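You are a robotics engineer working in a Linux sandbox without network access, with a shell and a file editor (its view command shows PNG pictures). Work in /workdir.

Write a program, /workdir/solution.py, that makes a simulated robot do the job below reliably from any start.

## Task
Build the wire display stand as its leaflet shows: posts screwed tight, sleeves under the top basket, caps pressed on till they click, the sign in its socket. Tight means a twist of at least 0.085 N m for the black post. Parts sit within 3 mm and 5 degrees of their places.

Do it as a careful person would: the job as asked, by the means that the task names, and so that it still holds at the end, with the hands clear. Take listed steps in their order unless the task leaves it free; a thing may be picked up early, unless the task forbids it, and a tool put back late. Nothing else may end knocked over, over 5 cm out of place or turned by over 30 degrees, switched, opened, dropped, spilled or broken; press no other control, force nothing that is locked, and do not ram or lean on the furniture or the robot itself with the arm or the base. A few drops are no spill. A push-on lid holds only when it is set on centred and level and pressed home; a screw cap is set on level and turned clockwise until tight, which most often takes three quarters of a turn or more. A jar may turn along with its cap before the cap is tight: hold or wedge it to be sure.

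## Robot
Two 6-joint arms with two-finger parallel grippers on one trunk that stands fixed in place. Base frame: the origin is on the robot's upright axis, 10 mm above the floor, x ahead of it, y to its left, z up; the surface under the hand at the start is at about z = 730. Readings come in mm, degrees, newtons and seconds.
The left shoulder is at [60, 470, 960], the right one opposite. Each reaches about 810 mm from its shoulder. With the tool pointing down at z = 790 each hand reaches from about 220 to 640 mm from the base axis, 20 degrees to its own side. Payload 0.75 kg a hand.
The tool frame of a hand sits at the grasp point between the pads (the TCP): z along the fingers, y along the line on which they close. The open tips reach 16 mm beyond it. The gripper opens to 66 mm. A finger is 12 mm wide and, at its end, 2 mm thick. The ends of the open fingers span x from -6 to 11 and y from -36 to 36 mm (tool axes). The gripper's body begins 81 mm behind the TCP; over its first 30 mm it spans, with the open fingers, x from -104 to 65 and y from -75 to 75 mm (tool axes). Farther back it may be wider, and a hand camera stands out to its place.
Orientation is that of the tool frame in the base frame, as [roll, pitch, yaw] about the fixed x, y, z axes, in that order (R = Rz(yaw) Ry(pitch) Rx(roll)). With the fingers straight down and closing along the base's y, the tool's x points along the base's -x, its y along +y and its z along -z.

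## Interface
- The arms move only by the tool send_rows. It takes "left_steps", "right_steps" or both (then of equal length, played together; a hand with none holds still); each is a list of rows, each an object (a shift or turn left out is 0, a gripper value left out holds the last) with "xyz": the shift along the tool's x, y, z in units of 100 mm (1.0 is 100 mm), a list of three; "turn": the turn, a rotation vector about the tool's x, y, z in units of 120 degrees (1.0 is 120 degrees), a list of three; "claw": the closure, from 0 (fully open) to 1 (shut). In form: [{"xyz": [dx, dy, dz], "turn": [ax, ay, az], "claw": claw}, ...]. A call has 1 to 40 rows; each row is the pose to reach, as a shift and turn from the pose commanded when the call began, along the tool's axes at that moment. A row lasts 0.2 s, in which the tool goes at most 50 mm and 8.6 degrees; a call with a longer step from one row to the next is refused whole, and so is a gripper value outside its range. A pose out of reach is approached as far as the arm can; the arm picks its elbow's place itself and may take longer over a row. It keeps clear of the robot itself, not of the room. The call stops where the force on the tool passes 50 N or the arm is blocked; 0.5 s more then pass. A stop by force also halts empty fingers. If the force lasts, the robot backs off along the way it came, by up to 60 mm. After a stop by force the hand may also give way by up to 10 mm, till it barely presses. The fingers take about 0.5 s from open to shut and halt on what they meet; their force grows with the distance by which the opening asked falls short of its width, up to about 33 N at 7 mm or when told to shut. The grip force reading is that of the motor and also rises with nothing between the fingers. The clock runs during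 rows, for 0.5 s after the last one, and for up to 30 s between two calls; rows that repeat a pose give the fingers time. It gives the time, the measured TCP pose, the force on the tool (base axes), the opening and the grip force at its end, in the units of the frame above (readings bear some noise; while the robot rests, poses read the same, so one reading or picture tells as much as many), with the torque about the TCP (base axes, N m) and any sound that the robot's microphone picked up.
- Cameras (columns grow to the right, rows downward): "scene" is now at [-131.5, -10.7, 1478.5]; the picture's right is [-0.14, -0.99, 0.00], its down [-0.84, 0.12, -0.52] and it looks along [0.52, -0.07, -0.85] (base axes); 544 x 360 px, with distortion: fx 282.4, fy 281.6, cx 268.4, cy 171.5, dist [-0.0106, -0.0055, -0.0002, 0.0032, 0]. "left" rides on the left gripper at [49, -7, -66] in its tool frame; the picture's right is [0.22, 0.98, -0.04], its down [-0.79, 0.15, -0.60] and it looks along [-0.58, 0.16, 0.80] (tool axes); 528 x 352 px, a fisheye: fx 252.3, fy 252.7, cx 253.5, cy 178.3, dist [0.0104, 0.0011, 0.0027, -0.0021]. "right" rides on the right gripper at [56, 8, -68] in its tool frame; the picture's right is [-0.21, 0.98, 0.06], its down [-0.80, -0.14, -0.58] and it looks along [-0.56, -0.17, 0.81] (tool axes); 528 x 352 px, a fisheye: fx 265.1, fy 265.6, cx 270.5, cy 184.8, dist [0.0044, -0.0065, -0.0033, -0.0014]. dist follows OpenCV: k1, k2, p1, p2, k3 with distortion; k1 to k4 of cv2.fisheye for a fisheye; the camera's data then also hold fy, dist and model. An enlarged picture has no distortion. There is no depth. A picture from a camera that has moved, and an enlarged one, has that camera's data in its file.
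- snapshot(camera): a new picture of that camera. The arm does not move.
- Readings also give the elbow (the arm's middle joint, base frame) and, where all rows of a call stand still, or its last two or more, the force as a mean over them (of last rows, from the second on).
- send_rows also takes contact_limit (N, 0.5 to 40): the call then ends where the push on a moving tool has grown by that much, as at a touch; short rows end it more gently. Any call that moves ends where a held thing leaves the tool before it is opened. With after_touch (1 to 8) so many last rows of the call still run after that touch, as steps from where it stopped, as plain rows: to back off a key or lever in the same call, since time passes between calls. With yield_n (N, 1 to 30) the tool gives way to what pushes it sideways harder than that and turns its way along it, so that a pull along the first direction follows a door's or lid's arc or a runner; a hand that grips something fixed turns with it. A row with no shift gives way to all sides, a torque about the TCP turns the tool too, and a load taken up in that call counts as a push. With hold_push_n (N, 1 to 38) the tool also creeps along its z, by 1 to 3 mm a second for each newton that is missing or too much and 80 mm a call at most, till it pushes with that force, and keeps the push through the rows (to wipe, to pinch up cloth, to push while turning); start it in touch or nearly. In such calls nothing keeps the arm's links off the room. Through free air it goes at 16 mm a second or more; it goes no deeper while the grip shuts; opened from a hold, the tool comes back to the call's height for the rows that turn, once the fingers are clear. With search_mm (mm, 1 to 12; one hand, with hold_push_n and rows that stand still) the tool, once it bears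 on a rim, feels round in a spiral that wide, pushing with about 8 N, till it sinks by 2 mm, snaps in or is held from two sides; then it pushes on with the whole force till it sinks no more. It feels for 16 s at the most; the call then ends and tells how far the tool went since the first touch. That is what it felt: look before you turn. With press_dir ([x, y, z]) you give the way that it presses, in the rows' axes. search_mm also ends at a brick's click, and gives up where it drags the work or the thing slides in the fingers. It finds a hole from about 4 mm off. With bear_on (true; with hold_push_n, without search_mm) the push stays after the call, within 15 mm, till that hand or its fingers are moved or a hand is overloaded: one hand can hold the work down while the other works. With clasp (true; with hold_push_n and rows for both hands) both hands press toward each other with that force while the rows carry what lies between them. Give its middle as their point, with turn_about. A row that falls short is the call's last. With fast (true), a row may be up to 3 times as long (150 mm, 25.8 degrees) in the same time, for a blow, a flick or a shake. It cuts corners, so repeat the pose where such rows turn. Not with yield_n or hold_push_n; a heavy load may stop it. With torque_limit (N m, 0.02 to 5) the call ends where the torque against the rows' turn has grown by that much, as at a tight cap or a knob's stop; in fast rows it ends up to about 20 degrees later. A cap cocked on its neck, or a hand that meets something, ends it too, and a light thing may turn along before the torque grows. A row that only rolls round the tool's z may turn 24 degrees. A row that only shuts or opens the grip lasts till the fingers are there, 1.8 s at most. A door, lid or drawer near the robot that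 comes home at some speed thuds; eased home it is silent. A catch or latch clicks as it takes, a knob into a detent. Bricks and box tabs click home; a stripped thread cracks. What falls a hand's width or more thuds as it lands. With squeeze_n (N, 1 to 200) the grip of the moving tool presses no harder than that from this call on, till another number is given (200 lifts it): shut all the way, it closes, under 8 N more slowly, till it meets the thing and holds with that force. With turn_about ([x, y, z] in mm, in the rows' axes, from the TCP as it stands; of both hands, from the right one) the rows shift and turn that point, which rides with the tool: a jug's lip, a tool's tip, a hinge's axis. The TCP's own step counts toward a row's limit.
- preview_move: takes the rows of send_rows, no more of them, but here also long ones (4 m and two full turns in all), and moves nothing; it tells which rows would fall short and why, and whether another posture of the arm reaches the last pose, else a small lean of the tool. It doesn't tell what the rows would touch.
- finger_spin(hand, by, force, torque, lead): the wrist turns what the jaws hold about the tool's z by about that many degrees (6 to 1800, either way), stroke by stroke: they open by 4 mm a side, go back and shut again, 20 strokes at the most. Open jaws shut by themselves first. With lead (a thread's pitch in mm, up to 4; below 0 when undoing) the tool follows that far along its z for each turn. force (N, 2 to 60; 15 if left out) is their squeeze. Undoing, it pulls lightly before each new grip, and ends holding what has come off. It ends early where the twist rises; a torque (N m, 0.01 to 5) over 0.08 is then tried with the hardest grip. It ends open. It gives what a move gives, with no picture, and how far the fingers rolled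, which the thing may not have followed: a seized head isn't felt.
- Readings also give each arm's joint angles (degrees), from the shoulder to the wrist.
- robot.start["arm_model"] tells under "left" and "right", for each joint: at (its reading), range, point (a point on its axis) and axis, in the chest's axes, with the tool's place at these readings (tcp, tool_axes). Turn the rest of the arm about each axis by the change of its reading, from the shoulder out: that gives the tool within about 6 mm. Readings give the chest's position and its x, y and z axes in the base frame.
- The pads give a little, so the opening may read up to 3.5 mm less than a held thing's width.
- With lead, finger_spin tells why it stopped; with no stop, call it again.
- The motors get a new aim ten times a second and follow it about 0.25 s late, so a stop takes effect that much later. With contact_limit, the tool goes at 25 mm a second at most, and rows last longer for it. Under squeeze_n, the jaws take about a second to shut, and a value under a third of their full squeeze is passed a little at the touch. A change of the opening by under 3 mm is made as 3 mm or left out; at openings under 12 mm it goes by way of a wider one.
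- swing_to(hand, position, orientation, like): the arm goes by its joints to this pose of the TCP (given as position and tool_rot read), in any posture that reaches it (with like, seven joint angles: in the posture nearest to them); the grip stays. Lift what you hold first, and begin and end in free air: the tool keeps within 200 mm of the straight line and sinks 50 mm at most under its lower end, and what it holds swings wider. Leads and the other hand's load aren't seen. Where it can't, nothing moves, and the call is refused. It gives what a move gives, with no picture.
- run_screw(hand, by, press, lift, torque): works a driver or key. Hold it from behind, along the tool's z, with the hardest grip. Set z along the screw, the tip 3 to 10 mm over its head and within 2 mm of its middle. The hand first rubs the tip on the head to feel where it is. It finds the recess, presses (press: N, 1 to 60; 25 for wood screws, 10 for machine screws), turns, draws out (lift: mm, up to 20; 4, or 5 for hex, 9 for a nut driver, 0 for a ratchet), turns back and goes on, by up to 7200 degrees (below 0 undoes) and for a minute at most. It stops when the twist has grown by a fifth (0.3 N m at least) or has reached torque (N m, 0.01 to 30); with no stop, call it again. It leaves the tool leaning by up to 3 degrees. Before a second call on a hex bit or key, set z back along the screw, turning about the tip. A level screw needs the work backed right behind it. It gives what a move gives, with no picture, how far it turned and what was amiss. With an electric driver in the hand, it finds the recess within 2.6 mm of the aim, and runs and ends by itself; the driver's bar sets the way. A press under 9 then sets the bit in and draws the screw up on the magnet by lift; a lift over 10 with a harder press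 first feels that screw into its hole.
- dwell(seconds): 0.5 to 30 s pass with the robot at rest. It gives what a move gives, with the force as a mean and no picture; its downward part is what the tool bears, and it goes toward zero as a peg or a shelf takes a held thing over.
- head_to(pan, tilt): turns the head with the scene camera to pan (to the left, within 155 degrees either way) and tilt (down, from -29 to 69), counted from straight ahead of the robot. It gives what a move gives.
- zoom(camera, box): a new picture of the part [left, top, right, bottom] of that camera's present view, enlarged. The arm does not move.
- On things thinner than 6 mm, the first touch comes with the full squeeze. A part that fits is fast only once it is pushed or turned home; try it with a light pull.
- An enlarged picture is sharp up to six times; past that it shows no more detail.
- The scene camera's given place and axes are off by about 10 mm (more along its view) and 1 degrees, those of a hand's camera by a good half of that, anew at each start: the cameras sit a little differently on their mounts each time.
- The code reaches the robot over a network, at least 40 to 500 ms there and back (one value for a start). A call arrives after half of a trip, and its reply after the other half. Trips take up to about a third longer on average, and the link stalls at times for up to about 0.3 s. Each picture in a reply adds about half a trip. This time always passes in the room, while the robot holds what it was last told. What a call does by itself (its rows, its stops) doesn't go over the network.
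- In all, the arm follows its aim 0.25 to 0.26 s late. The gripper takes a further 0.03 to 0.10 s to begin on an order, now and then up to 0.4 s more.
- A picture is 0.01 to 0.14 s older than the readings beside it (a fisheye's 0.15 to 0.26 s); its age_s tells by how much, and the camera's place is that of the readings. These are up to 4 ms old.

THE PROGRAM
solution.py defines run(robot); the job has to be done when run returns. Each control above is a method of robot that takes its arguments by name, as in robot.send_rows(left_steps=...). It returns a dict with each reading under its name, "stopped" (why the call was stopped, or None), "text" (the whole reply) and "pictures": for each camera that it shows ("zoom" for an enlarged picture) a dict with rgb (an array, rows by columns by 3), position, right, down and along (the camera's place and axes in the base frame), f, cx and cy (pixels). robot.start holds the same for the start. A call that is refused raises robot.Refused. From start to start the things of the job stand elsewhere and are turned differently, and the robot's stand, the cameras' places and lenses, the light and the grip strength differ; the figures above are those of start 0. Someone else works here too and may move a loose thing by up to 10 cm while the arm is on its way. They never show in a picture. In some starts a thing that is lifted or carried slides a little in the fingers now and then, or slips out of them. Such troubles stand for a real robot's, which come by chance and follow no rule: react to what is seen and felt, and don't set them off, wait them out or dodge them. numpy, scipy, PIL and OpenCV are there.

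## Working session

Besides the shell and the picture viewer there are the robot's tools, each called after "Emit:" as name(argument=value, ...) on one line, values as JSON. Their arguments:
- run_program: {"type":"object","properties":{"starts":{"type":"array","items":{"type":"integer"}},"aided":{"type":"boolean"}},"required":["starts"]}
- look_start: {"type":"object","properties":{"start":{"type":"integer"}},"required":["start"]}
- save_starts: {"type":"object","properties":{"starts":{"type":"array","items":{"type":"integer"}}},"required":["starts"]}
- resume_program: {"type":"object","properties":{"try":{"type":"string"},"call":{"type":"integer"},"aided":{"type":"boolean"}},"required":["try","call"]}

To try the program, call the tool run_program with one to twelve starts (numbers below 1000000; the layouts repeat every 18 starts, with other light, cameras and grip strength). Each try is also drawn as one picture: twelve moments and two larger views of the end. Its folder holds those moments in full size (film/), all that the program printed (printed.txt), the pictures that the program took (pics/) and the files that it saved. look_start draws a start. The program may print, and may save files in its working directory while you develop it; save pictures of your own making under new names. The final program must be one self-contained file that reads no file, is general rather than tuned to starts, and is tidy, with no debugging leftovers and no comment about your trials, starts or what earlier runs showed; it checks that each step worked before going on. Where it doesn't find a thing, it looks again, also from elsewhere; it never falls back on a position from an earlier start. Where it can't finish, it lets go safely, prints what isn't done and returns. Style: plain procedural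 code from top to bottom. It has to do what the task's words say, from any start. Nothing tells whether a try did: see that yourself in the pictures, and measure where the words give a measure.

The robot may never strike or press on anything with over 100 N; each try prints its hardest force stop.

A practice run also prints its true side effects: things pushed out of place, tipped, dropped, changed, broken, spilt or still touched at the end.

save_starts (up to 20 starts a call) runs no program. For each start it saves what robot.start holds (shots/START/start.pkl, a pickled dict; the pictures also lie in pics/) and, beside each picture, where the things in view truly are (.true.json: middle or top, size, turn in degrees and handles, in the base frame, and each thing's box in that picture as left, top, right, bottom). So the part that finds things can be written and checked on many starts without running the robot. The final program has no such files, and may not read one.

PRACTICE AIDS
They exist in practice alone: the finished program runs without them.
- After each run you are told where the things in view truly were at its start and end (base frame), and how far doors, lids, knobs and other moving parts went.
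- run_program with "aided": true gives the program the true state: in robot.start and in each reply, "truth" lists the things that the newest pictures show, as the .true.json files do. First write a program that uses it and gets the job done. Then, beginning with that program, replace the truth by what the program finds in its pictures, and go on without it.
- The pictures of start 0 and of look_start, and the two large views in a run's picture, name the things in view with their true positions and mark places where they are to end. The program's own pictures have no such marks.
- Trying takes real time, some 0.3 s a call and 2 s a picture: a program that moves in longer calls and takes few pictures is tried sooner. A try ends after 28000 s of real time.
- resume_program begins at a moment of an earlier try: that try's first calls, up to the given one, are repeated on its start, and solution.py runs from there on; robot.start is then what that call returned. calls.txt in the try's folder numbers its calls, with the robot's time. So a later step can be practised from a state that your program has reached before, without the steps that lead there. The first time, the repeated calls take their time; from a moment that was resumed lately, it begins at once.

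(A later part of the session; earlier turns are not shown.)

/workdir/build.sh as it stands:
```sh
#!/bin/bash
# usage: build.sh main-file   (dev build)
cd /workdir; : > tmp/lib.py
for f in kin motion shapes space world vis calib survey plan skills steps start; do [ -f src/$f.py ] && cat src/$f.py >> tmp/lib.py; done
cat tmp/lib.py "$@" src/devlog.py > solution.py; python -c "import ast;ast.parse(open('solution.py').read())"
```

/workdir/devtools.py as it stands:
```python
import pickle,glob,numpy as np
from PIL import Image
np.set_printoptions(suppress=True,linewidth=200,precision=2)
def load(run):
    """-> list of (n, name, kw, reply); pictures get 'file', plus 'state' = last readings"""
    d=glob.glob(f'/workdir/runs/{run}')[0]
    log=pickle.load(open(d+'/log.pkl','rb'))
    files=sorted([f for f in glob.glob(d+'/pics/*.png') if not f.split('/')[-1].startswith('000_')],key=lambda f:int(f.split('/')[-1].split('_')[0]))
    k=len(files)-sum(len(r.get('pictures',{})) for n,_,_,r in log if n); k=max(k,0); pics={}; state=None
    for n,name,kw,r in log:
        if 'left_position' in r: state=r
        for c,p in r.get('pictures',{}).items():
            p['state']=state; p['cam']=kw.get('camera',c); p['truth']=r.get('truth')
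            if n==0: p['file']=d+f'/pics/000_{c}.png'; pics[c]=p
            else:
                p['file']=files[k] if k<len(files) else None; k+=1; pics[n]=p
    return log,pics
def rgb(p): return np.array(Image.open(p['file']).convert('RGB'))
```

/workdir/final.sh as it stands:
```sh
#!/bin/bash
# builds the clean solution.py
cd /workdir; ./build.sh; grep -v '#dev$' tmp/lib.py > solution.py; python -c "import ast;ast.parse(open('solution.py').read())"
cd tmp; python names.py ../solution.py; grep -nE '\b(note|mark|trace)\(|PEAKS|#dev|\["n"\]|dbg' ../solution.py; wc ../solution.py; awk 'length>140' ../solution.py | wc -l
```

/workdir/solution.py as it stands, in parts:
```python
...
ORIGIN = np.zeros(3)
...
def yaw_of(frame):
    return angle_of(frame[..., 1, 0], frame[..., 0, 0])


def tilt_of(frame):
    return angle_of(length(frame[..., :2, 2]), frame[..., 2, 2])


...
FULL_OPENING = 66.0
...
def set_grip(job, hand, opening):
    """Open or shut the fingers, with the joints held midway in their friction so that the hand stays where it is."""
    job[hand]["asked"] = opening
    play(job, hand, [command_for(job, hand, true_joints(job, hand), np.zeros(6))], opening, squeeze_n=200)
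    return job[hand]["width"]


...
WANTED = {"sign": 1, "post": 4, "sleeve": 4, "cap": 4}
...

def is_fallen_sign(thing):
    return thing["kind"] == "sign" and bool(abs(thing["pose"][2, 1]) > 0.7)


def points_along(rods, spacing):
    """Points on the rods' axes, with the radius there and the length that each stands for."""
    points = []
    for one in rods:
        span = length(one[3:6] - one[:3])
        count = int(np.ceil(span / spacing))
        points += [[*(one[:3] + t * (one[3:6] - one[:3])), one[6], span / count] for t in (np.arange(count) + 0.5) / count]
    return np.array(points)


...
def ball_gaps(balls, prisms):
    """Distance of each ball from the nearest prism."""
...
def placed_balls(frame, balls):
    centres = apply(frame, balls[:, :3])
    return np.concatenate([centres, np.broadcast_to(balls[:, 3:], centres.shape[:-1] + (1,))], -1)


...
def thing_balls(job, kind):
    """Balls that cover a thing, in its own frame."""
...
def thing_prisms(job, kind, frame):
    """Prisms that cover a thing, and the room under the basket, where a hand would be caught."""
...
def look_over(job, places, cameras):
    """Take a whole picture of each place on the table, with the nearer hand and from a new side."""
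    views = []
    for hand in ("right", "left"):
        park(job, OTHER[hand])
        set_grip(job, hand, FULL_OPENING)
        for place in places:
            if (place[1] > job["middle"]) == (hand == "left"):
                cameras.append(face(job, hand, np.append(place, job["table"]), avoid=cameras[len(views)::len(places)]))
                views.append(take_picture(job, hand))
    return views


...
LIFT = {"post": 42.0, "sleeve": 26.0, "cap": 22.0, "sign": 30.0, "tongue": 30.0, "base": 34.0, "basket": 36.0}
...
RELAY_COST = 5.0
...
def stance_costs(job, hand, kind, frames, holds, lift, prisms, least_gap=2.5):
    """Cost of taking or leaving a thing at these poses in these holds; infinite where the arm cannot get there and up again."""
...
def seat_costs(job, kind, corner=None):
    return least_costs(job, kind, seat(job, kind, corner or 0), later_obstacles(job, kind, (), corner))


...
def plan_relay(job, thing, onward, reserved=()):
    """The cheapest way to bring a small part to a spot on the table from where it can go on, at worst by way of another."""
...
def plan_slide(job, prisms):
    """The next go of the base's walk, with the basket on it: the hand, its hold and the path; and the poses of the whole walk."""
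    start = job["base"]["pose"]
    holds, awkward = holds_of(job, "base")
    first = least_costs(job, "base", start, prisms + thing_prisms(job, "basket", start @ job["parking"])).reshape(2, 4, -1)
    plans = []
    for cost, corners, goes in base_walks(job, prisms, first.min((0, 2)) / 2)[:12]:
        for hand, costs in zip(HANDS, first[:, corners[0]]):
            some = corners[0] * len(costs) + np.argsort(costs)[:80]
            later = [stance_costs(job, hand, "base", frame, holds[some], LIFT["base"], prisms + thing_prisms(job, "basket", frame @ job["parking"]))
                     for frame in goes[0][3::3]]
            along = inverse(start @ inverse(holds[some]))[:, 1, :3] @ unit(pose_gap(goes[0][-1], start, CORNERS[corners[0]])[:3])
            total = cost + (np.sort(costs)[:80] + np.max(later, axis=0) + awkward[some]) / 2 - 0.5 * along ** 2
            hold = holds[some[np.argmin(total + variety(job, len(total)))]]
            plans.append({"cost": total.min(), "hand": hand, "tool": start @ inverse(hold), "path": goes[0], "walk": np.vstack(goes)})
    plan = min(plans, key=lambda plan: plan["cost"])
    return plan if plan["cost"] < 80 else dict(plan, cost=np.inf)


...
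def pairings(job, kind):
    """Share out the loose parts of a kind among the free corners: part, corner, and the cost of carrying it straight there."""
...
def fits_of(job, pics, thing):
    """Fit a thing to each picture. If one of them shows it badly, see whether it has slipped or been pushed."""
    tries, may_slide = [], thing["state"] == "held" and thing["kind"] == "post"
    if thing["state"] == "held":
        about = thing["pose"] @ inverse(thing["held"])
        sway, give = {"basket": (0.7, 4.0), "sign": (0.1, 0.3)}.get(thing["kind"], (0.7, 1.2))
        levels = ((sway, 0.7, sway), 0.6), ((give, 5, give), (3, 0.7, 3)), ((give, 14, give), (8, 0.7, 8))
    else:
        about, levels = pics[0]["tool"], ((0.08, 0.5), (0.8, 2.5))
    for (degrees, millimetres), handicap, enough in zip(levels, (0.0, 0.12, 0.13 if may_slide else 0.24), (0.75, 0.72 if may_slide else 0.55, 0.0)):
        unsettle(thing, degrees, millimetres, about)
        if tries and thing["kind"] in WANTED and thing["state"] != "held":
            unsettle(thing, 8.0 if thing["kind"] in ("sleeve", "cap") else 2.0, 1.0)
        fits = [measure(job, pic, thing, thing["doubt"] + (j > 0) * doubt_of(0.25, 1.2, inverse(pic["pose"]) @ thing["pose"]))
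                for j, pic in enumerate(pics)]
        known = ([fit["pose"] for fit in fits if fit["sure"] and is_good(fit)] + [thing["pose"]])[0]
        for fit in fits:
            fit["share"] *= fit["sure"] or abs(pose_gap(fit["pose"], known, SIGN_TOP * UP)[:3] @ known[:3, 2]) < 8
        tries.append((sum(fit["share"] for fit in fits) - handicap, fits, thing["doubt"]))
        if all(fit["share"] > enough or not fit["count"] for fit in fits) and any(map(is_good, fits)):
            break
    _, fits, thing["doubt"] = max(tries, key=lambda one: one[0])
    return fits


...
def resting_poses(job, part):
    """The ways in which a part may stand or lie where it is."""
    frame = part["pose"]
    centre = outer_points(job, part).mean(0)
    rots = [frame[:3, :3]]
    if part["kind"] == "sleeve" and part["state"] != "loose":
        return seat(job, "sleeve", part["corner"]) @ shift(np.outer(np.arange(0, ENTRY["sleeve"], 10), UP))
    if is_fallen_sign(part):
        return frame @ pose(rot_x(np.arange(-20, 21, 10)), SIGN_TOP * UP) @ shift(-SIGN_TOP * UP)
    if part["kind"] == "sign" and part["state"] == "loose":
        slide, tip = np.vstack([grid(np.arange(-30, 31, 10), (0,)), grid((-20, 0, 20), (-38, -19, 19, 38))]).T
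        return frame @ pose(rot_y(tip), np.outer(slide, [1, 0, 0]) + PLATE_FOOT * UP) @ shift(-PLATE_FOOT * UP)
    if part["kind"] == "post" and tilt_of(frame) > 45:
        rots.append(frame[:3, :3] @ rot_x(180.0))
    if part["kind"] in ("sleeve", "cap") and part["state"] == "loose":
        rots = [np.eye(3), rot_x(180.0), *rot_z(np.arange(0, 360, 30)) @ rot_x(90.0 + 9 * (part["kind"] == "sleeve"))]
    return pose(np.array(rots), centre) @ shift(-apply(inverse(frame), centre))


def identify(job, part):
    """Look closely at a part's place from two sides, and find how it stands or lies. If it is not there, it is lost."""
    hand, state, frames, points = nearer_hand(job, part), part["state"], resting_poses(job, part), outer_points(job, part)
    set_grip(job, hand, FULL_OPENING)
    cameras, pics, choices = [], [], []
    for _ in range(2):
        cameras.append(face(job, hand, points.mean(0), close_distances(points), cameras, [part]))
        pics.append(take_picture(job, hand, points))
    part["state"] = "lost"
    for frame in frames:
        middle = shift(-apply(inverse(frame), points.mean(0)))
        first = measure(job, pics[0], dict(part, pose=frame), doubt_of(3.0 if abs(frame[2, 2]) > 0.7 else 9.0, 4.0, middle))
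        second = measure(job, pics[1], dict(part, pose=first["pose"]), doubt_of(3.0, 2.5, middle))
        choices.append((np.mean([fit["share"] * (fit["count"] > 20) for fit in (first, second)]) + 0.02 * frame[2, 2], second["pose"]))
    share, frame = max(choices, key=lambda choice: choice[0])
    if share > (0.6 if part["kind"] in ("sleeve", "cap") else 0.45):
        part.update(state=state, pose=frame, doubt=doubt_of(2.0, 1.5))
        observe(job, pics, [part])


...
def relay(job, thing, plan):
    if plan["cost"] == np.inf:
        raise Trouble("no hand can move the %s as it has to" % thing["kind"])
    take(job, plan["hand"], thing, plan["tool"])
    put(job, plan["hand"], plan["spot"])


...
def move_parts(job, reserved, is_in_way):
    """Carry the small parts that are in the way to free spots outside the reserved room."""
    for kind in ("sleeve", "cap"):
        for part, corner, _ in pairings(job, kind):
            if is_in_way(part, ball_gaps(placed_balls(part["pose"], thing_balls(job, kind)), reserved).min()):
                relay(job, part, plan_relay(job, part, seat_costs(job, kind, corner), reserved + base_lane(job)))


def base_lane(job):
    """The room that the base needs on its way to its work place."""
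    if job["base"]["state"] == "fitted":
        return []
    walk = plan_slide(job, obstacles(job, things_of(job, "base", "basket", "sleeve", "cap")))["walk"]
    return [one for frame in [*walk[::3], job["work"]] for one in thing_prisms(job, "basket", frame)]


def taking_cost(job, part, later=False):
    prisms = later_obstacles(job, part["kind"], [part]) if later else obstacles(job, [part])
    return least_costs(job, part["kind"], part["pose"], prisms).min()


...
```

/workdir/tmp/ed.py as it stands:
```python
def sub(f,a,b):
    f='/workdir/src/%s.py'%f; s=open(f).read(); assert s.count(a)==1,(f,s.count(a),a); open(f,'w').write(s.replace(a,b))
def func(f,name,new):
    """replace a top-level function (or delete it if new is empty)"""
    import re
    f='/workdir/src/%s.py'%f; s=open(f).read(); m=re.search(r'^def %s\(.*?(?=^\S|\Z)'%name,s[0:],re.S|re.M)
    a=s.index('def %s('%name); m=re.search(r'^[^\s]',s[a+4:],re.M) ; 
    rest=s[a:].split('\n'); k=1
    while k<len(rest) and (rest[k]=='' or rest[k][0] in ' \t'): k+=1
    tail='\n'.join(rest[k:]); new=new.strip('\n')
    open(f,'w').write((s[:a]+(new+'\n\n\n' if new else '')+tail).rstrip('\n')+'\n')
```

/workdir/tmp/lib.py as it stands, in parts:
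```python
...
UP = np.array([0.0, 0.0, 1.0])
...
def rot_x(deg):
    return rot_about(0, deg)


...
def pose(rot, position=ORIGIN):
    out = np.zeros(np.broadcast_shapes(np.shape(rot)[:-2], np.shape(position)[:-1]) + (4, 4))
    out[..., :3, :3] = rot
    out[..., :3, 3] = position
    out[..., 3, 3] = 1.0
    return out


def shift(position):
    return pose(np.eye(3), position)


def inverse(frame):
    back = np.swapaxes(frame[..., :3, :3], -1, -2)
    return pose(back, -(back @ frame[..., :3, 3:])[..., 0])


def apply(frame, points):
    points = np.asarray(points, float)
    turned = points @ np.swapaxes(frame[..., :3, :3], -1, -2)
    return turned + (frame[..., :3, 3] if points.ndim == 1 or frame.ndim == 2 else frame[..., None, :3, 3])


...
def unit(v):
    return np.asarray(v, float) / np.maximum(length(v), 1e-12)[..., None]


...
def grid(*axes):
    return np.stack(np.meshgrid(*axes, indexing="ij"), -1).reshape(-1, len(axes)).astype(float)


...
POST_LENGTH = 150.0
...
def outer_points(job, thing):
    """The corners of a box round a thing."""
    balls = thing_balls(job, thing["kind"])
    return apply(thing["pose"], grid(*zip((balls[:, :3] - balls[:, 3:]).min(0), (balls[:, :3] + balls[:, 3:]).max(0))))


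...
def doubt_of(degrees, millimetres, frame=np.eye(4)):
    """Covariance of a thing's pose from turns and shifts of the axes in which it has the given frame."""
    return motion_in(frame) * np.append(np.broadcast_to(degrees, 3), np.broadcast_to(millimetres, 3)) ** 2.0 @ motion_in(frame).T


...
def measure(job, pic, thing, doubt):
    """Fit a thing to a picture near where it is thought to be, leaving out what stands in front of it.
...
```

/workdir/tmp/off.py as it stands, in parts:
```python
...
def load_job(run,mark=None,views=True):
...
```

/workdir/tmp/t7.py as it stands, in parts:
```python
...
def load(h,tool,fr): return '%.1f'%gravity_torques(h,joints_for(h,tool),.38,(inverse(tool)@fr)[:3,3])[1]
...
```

View /workdir/tmp/s.png

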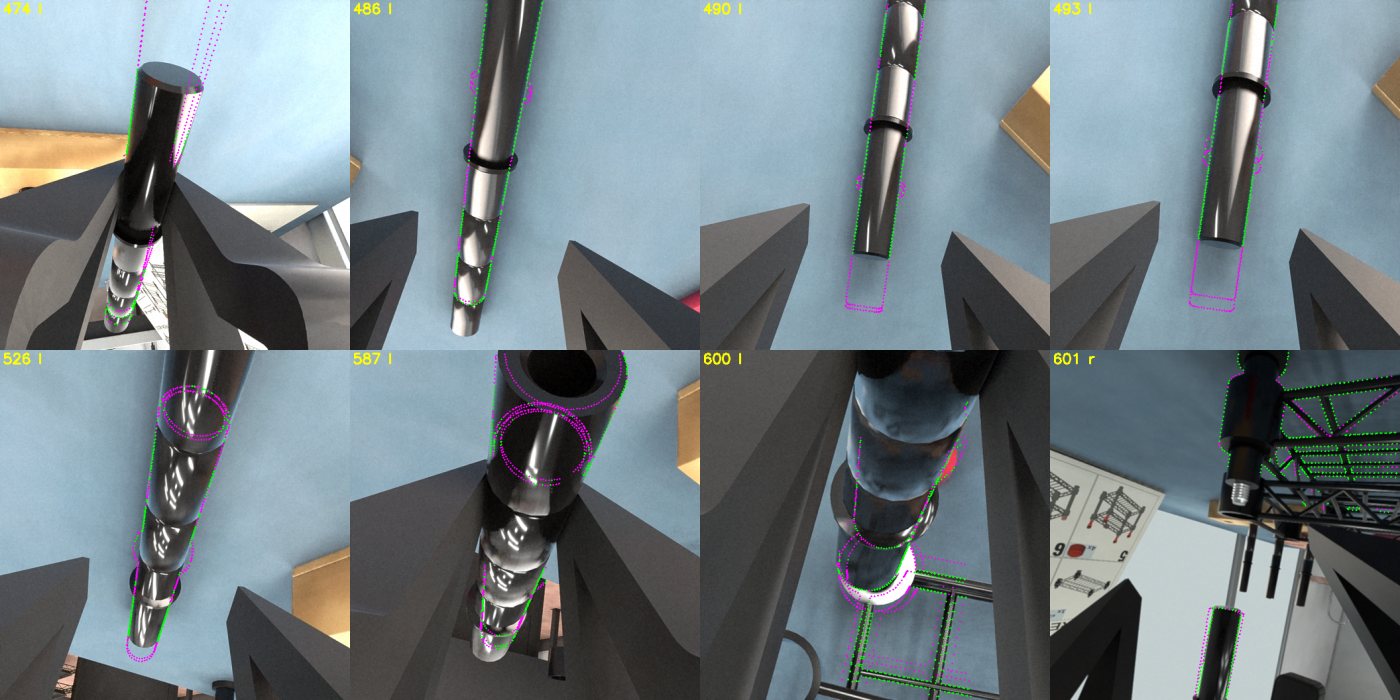

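```bash
cd /workdir && grep "identify post" runs/*/notes.txt | awk '$NF>45' | cut -c1-110; grep -n "def resting_poses" -A45 src/steps.py | grep -n "dev"; cd tmp; cat > t93.py <<'E'
from off import *
def cands(job,part,step):
    frame=part['pose']; mid=POST_LENGTH*job['scale']/2*UP
    flip,slide=grid((0,180),np.arange(-48,49,step)).T
    return frame@pose(rot_x(flip),mid+np.outer(slide,UP))@shift(-mid)
job=load_job('062_start221','has-post0',False); job['verbose']=0
part=job['left']['load']; job['left']['load']=None; part['state']='lost'
ks=sorted(job['ex']['pics'])
rng=np.random.default_rng(0)
for n,centre,ax in ((462,[677,249,771],[0,.956,-.292]),(518,[473,269,752],[-.875,-.485,.017]),(546,[473,269,752],[-.875,-.485,.017]),(573,[473,269,752],[-.875,-.485,.017])):
  pics=[job['pic'](k) for k in ks if k<=n][-2:] if 0 else [job['pic'](k) for k in [k for k in ks if k<=n][-2:]]
  for trial in range(2):
    ax=unit(np.array(ax,float)); x=unit(np.cross(UP,ax)); R=np.array([x,np.cross(ax,x),ax]).T
    true=pose(R,np.array(centre,float))@shift(-POST_LENGTH*job['scale']/2*UP)
    part['pose']=shift(rng.normal(0,2,3))@true@shift(rng.uniform(-35,35)*UP)
    t=time.time(); ch=[]
    for frame in cands(job,part,8):
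        middle=shift(-apply(inverse(frame),outer_points(job,part).mean(0)))
        first=measure(job,pics[0],dict(part,pose=frame),doubt_of(9.0,4.0,middle))
        second=measure(job,pics[1],dict(part,pose=first['pose']),doubt_of(3.0,2.5,middle))
        c=apply(second['pose'],POST_LENGTH*job['scale']/2*UP)
        ch.append((round((first['share']+second['share'])/2,2),int((c-centre)@ax),int(np.sign(second['pose'][:3,2]@ax))))
    ch.sort(reverse=True)
    print(n,'%.0fs'%(time.time()-t),ch[:3],'best wrong',[c for c in ch if abs(c[1])>6 or c[2]<0][:2])
E
python t93.py
```

```text
runs/042_start86/notes.txt:503 identify post [0.5  0.35] [333.01 -61.86 763.4 ] 92.97
runs/042_start86/notes.txt:525 identify post [0.48 0.54] [485.34 -71.46 766.81] 90.68
runs/042_start86/notes.txt:547 identify post [0.29 0.34] [336.88 -65.64 768.18] 90.40
runs/042_start86/notes.txt:610 identify post [0.13 0.12] [587.5  581.67 759.24] 92.20
runs/042_start86/notes.txt:619 identify post [0.41 0.52] [457.59 -66.51 751.32] 85.03
runs/042_start86/notes.txt:650 identify post [0.37 0.37] [307.63 -63.01 769.83] 94.29
runs/042_start86/notes.txt:716 identify post [0.21 0.26] [351.07  40.09 777.68] 105.10
runs/042_start86/notes.txt:778 identify post [0.46 0.46] [311.27 -58.85 761.77] 90.18
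runs/042_start86/notes.txt:799 identify post [0.37 0.43] [458.49 -53.78 752.97] 82.77
runs/042_start86/notes.txt:858 identify post [0.36 0.41] [350.3  -83.09 751.57] 88.71
runs/042_start86/notes.txt:866 identify post [0.38 0.36] [594.02 590.79 749.83] 86.96
runs/042_start86/notes.txt:930 identify post [0.41 0.39] [360.42 -62.79 762.77] 91.60
runs/042_start86/notes.txt:944 identify post [0.49 0.53] [449.93 -64.13 760.39] 88.63
runs/055_start193/notes.txt:673 identify post [0.19 0.19] [669.   543.79 740.51] 88.10
runs/055_start193/notes.txt:742 identify post [0.49 0.43] [481.46 302.86 745.52] 91.57
runs/055_start193/notes.txt:877 identify post [0.22 0.24] [667.18 535.64 739.33] 86.97
runs/055_start193/notes.txt:885 identify post [0.54 0.5 ] [360.31 311.83 763.84] 102.03
runs/055_start193/notes.txt:904 identify post [0.47 0.33] [351.04 311.48 766.33] 103.19
runs/055_start193/notes.txt:924 identify post [0.44 0.44] [352.22 312.93 762.45] 98.78
runs/055_start193/notes.txt:982 identify post [0.37 0.38] [457.81  47.23 744.22] 90.81
runs/055_start193/notes.txt:991 identify post [0.13 0.13] [678.15 539.08 754.65] 98.73
runs/055_start193/notes.txt:1056 identify post [0.35 0.25] [377.67  82.11 774.12] 114.42
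runs/055_start193/notes.txt:1188 identify post [0.22 0.2 ] [527.74 590.17 755.75] 101.97
runs/055_start193/notes.txt:1199 identify post [0.39 0.33] [ 760.68 -269.8   742.88] 89.71
runs/055_start193/notes.txt:1260 identify post [0.46 0.49] [397.58   9.15 750.47] 95.09
runs/058_start200/notes.txt:387 identify post [0.94 0.86] [395.45 246.87 742.87] 88.55
runs/058_start201/notes.txt:362 identify post [0.93 0.83] [402.2  208.24 744.5 ] 87.84
runs/058_start203/notes.txt:409 identify post [0.94 0.87] [369.54 241.09 751.24] 88.82
runs/058_start204/notes.txt:411 identify post [0.89 0.8 ] [417.66 444.78 737.11] 87.95
runs/062_start221/notes.txt:462 identify post [0.52 0.61] [674.   196.3  779.16] 105.76
runs/062_start221/notes.txt:518 identify post [0.65 0.66] [391.39 223.03 749.64] 90.93
runs/062_start221/notes.txt:546 identify post [0.71 0.67] [395.47 220.84 751.53] 92.11
runs/062_start221/notes.txt:573 identify post [0.53 0.43] [392.9  224.38 750.86] 90.52
35:72-    note(job, "identify", part["kind"], np.array([choice[0] for choice in choices]), frame[:3, 3], tilt_of(frame))  #dev
462 4s [(0.84, -54, -1), (0.83, 0, 1), (0.82, 0, 1)] best wrong [(0.84, -54, -1), (0.82, -1, -1)]
462 4s [(0.83, 0, 1), (0.8, 0, 1), (0.79, -1, -1)] best wrong [(0.79, -1, -1), (0.79, -12, -1)]
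518 4s [(0.93, 0, 1), (0.92, 0, 1), (0.92, 0, 1)] best wrong [(0.89, -53, -1), (0.87, 0, -1)]
518 4s [(0.93, 0, 1), (0.93, 0, 1), (0.87, -53, -1)] best wrong [(0.87, -53, -1), (0.86, 0, -1)]
546 4s [(0.94, 0, 1), (0.94, 0, 1), (0.89, -52, -1)] best wrong [(0.89, -52, -1), (0.85, 0, -1)]
546 4s [(0.94, 0, 1), (0.94, 0, 1), (0.9, 0, 1)] best wrong [(0.86, 0, -1), (0.85, 0, -1)]
573 5s [(0.82, 0, 1), (0.8, -1, 1), (0.79, 0, -1)] best wrong [(0.79, 0, -1), (0.66, -10, 1)]
573 4s [(0.84, 0, 1), (0.82, 0, 1), (0.75, 0, -1)] best wrong [(0.75, 0, -1), (0.69, -50, -1)]
```

```bash
cd /workdir/tmp && python - <<'E'
from ed import *
sub('steps','''    if part["kind"] == "post" and tilt_of(frame) > 45:
        rots.append(frame[:3, :3] @ rot_x(180.0))
''','''    if is_fallen_post(part):
        flip, slide = grid((0, 180), np.arange(-48, 49, 8)).T
        return pose(frame[:3, :3] @ rot_x(flip), centre + np.outer(slide, frame[:3, 2])) @ shift(-apply(inverse(frame), centre))
''')
sub('steps','''    set_grip(job, hand, FULL_OPENING)
    cameras, pics, choices = [], [], []
''','''    if is_fallen_post(part):
        points = np.vstack([outer_points(job, dict(part, pose=frame)) for frame in frames])
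    set_grip(job, hand, FULL_OPENING)
    cameras, pics, choices = [], [], []
''')
sub('steps','''if share > (0.6 if part["kind"] in ("sleeve", "cap") else 0.45):''','''if share > (0.6 if part["kind"] in ("sleeve", "cap") or is_fallen_post(part) else 0.45):''')
import glob
f=[p for p in glob.glob('/workdir/src/*.py') if 'def is_fallen_sign' in open(p).read()][0].split('/')[-1][:-3]
sub(f,'''def points_along(''','''def is_fallen_post(thing):
    return thing["kind"] == "post" and bool(tilt_of(thing["pose"]) > 45)


def points_along(''')
E
cd ..; grep -n "ATTEMPTS =" src/*.py; grep -n "def askance_cost" -A5 src/*.py | cut -c1-60 | head -2; ./build.sh; cp solution_061.py solution.py; cd tmp; cat > t94.py <<'E'
from off import *
for r in sys.argv[1:]:
    job=load_job(r,'uncover',False); job['verbose']=0
    lane=base_lane(job); o=[]
    for kind in ('sleeve','cap'):
        for part,corner,c in pairings(job,kind):
            gap=ball_gaps(placed_balls(part['pose'],thing_balls(job,kind)),lane).min()
            a,b=taking_cost(job,part),taking_cost(job,part,True)
            if gap<8 or b>a+RELAY_COST or c>7.5:
                p=plan_relay(job,part,seat_costs(job,kind,corner),lane)
                o.append('%s %s gap %.0f take %.1f/%.1f direct %.1f relay %.1f'%(kind,part['pose'][:2,3].round(),gap,a,b,c,p['cost']))
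    print(r,job['base']['pose'][:2,3].round(),job['work'][:2,3],round(yaw_of(job['work'])),*o,sep='\n  ')
E
python t94.py 060_start206 055_start170 055_start188; ls ../runs/062_start224/pics | head -4
```

```text
src/start.py:5:ATTEMPTS = 6
src/calib.py:40:def askance_cost(cameras, things):
src/calib.py-41-    """How much a sign among these things sh
060_start206
  [ 626. -134.]
  [426. -16.]
  -90
  sleeve [ 403. -187.] gap -1 take 1.5/inf direct inf relay 7.0
  cap [438.  49.] gap -11 take inf/inf direct inf relay 10.8
055_start170
  [ 624. -134.]
  [420. -16.]
  -90
  cap [ 348. -139.] gap -4 take 0.0/4.6 direct 12.7 relay 2.0
055_start188
  [ 624. -136.]
  [432. -22.]
  -85
000_left.json
000_left.png
000_right.json
000_right.png
```

```bash
cd /workdir && cmp solution.py solution_061.py && echo same-as-061; diff -r src src_061 | head -50; cd tmp; python - <<'E'
import json,glob,os,numpy as np
d='/workdir/runs/062_start224/pics/'
fs=sorted(os.listdir(d),key=lambda f:int(f.split('_')[0]))
print(len(fs),fs[8:14]); print(open(d+[f for f in fs if f.endswith('json')][20]).read()[:400])
E
```

```text
same-as-061
diff -r src/shapes.py src_061/shapes.py
109,112d108
< def is_fallen_post(thing):
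<     return thing["kind"] == "post" and bool(tilt_of(thing["pose"]) > 45)
< 
< 
diff -r src/steps.py src_061/steps.py
50,52c50,51
<     if is_fallen_post(part):
<         flip, slide = grid((0, 180), np.arange(-48, 49, 8)).T
<         return pose(frame[:3, :3] @ rot_x(flip), centre + np.outer(slide, frame[:3, 2])) @ shift(-apply(inverse(frame), centre))
---
>     if part["kind"] == "post" and tilt_of(frame) > 45:
>         rots.append(frame[:3, :3] @ rot_x(180.0))
61,62d59
<     if is_fallen_post(part):
<         points = np.vstack([outer_points(job, dict(part, pose=frame)) for frame in frames])
76c73
<     if share > (0.6 if part["kind"] in ("sleeve", "cap") or is_fallen_post(part) else 0.45):
---
>     if share > (0.6 if part["kind"] in ("sleeve", "cap") else 0.45):
614 ['010_left.json', '010_left.png', '015_left.png', '015_left.json', '016_zoom.json', '016_zoom.png']
{"position": [370.0, 12.8, 995.5], "right": [-0.0555, 0.9084, -0.4143], "down": [0.6161, 0.3577, 0.7018], "along": [0.7857, -0.2164, -0.5795], "f": 534.1, "cx": 331.4, "cy": 378.9, "age_s": 0.206}
```

```bash
cd /workdir/tmp && python - <<'E'
import json,glob,os,numpy as np
from PIL import Image, ImageDraw
d='/workdir/runs/062_start224/pics/'
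fs=sorted([f for f in os.listdir(d) if f.endswith('zoom.json')],key=lambda f:int(f.split('_')[0]))
o=[]
for f in fs:
    n=int(f.split('_')[0])
    if 200<n<760:
        j=json.load(open(d+f)); r=np.array(j['along'])+np.array(j['right'])*(264-j['cx'])/j['f']+np.array(j['down'])*(264-j['cy'])/j['f']
        p=np.array(j['position']); t=p+r*(760-p[2])/r[2]
        o.append('%d:(%d,%d)'%(n,t[0],t[1]))
print(' '.join(o))
E
grep -v '  fit\|found' ../runs/060_start206/notes.txt | sed -n '/MARK check/,/MARK layout/p' | grep "MARK\|relay\|walk\|move\|TROUBLE" | cut -c1-120; grep -v '  fit\|found' ../runs/055_start170/notes.txt | sed -n '/MARK check/,/MARK layout/p' | grep "MARK\|relay\|walk\|move\|TROUBLE" | cut -c1-120
```

```text
206:(493,-424) 209:(486,-425) 213:(561,-373) 218:(564,-371) 228:(515,96) 231:(525,96) 302:(654,127) 307:(624,47) 314:(494,165) 318:(442,115) 323:(541,54) 328:(609,108) 333:(540,139) 339:(490,94) 347:(415,-127) 350:(413,-142) 356:(478,-147) 363:(568,-162) 369:(617,-106) 373:(630,-109) 377:(617,-94) 390:(528,-53) 391:(529,-5) 395:(541,-61) 396:(523,-48) 400:(465,-82) 403:(470,-78) 415:(449,-32) 416:(451,-33) 420:(435,-16) 421:(404,-15) 429:(466,-47) 430:(405,-35) 434:(478,-154) 435:(412,-59) 443:(437,-6) 444:(418,-42) 448:(489,-115) 449:(412,-60) 455:(378,-67) 458:(399,-57) 471:(454,-72) 472:(446,-9) 476:(443,-116) 477:(426,-45) 484:(329,-136) 487:(323,-140) 493:(393,-82) 497:(559,-243) 503:(390,-323) 508:(412,-62) 511:(426,-78) 524:(445,-8) 525:(436,-2) 530:(430,3) 531:(402,7) 538:(458,19) 541:(454,16) 547:(388,-115) 559:(637,-208) 560:(433,-57) 563:(621,-211) 564:(432,-56) 571:(610,-206) 572:(432,-55) 576:(642,-219) 577:(432,-55) 590:(421,10) 593:(410,25) 599:(397,1) 608:(378,-30) 618:(382,-30) 625:(382,-32) 633:(383,-31) 650:(525,-65) 658:(674,67) 661:(672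,70) 670:(762,36) 677:(460,-193) 678:(317,-35) 681:(449,-189) 682:(315,-35) 687:(439,-183) 688:(315,-35) 692:(464,-196) 693:(316,-34) 704:(380,28) 707:(380,47) 712:(361,-16) 724:(404,-200) 731:(408,-200) 739:(410,-201) 746:(408,-200)
179 MARK check
248 fixture moved (array([ 30.42, 111.39]), 33.0) [  2.79  41.57   0.     0.     0.   -17.28]
280 MARK place
280 relay basket right 3.02 0.00 [ 454.23 -102.02] 0.00 [ 607.74 -130.5 ]
309 MARK park
309 relay cap left 6.31 0.00 [ 349.82 -138.94] 90.00 [443.37 278.83]
338 relay cap left 14.94 89.82 [444.76 280.2 ] 180.00 [435.  50.]
371 relay sleeve right 3.44 0.00 [ 344.27 -283.42] 99.30 [ 405.   -187.44]
397 MARK uncover
397 move sleeve [ 402.88 -187.01  753.59]
397 relay sleeve right 6.95 98.63 [ 402.88 -187.01] 0.00 [ 402. -330.]
423 move cap [437.63  49.4  756.54]
423 relay cap right 11.98 179.30 [437.63  49.4 ] 90.00 [ 401.17 -198.37]
448 walk right 11.82 3 [-142.37   97.76    0.      0.     -0.     34.66] 29.95
477 walk right 4.22 2 [-48.25   0.54   0.    -0.    -0.   -22.76] 0.12
501 walk left 1.92 1 [-7.86 23.43  0.    0.   -0.   -3.22] 0.06
530 walk right 0.86 1 [ 3.31  0.49  0.   -0.    0.    1.45] 0.14
553 MARK base
553 MARK layout
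160 MARK check
231 fixture moved (array([ 98.48, 109.58]), 70) [-5.21 -4.63  0.    0.    0.    3.37]
231 fixture moved (array([ 30.14, 110.72]), 33.0) [  4.23  41.96   0.     0.     0.   -17.41]
231 fixture moved (array([23.87, 34.31]), 70) [-1.5   1.5   0.    0.    0.   18.43]
264 MARK place
274 TROUBLE park_basket > relay > take > take_hold > close_in <run_path>.Trouble: the basket is not where it was
311 MARK park
311 MARK uncover
311 move cap [ 348.27 -139.29  743.8 ]
339 walk right 10.51 3 [-145.38   98.64    0.     -0.     -0.     35.24] 29.87
372 walk right 3.56 2 [-48.36  -0.34   0.     0.    -0.   -22.73] 0.14
395 walk left 1.51 1 [-7.28 23.07  0.   -0.    0.   -3.36] 0.13
421 MARK base
421 MARK layout
```

```bash
cd /workdir && grep -n "def move_parts" -A9 src/*.py | cut -c1-170; cd tmp && python - <<'E'
from ed import *
sub('steps','''    """Carry the small parts that are in the way to free spots outside the reserved room."""''','''    """Carry the small parts that are in the way to free spots outside the reserved room; a late attempt leaves those out of reach."""''')
sub('steps','''                relay(job, part, plan_relay(job, part, seat_costs(job, kind, corner), reserved + base_lane(job)))
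''','''                plan = plan_relay(job, part, seat_costs(job, kind, corner), reserved + base_lane(job))
                if plan["cost"] < np.inf or job["attempt"] < 2:
                    relay(job, part, plan)
''')
sub('start','ATTEMPTS = 6','ATTEMPTS = 9')
sub('plan','''            later = [stance_costs(job, hand, "base", frame, holds[some], LIFT["base"], prisms + thing_prisms(job, "basket", frame @ job["parking"]))
                     for frame in goes[0][3::3]]''','''            later = [stance_costs(job, hand, "base", frame, holds[some], LIFT["base"],
                                  prisms + thing_prisms(job, "basket", frame @ job["parking"])) for frame in goes[0][3::3]]''')
sub('skills','''    for (degrees, millimetres), handicap, enough in zip(levels, (0.0, 0.12, 0.13 if may_slide else 0.24), (0.75, 0.72 if may_slide else 0.55, 0.0)):
''','''    handicaps, good_shares = (0.0, 0.12, 0.13 if may_slide else 0.24), (0.75, 0.72 if may_slide else 0.55, 0.0)
    for (degrees, millimetres), handicap, enough in zip(levels, handicaps, good_shares):
''')
E
cd ..; ./final.sh; diff solution.py solution_061.py | grep -c '^[<>]'; cd tmp; cat > t95.py <<'E'
from off import *
def trial(job,part,n,start,label):
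    ks=[k for k in sorted(job['ex']['pics']) if k<=n][-2:]; pics=[job['pic'](k) for k in ks]
    lib.nearer_hand=lambda j,t:'left'; lib.set_grip=lambda *a:0; lib.face=lambda *a,**k:ORIGIN; lib.take_picture=lambda *a:pics.pop(0)
    part.update(pose=start,state='loose'); identify(job,part)
    print(label,part['state'],apply(part['pose'],POST_LENGTH*job['scale']/2*UP).round(),part['pose'][:3,2])
job=load_job('062_start221','has-post0',False); job['verbose']=0
part=job['left']['load']; job['left']['load']=None
for n,centre,ax in ((518,[473,269,752],[-.875,-.485,.017]),(546,[473,269,752],[-.875,-.485,.017])):
    ax=unit(np.array(ax,float)); x=unit(np.cross(UP,ax)); R=np.array([x,np.cross(ax,x),ax]).T
    for flip,s in ((0,30),(180,-25)):
        trial(job,part,n,pose(R@rot_x(flip),np.array(centre,float))@shift((s-POST_LENGTH*job['scale']/2)*UP),(n,flip,s))
for p in job['things']:
    if p['kind'] in WANTED: print(p['kind'],len(resting_poses(job,p)),end='; ')
E
python t95.py
```

```text
src/steps.py:214:def move_parts(job, reserved, is_in_way):
src/steps.py-215-    """Carry the small parts that are in the way to free spots outside the reserved room."""
src/steps.py-216-    for kind in ("sleeve", "cap"):
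src/steps.py-217-        for part, corner, _ in pairings(job, kind):
src/steps.py-218-            if is_in_way(part, ball_gaps(placed_balls(part["pose"], thing_balls(job, kind)), reserved).min()):
src/steps.py-219-                note(job, "move", kind, part["pose"][:3, 3])  #dev
src/steps.py-220-                relay(job, part, plan_relay(job, part, seat_costs(job, kind, corner), reserved + base_lane(job)))
src/steps.py-221-
src/steps.py-222-
src/steps.py-223-def base_lane(job):
unused local profile in lathe
unused local xs in wire_shelf
unused local ys in wire_shelf
unused local middle in box_edges
unused local half in box_edges
unused local kinds in things_of
unused local states in in_state
unused local job in clearance
unused local side in hidden_pixels
unused local own in visible_outline
unused local score in search_level
unused local distance in measure
unused local points in search_shelf
unused local lines in search_shelf
unused local frame in find_signs
unused local corner in later_obstacles
unused local job in least_costs
unused local kind in least_costs
unused local frames in least_costs
unused local prisms in least_costs
unused local step in least_costs
unused local twins in costs_at
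unused local job in upright_costs
unused local base in upright_costs
unused local tops in upright_costs
unused local taken in pairings
unused local onward in pairings
unused local job in fits_of
unused local points in look
unused local frames in stance_for
unused local lift in stance_for
unused local prisms in stance_for
unused local board in uncover_parts
unused local gap in lambda
unused local text in carry_out
unused top: ['fit_part', 'run']
dups []
1281:                blurs = (6, 5, 4, 3, 2, 1.5) if np.trace(spread[3:, 3:]) > 50 else (2.5, 1.5)
  2999  20152 159029 ../solution.py
0
28
(518, 0, 30) loose [474. 267. 750.] [-0.87 -0.49  0.03]
(518, 180, -25) loose [474. 267. 750.] [-0.87 -0.49  0.03]
(546, 0, 30) loose [474. 268. 752.] [-0.87 -0.49  0.02]
(546, 180, -25) loose [474. 268. 752.] [-0.87 -0.49  0.02]
sign 19; post 1; post 1; post 1; post 26; sleeve 14; sleeve 14; sleeve 14; sleeve 14; cap 14; cap 14; cap 14; cap 14; 
```

```bash
cd /workdir && cp solution.py solution_063.py && cp -r src src_063
```

```text
(no output)
```

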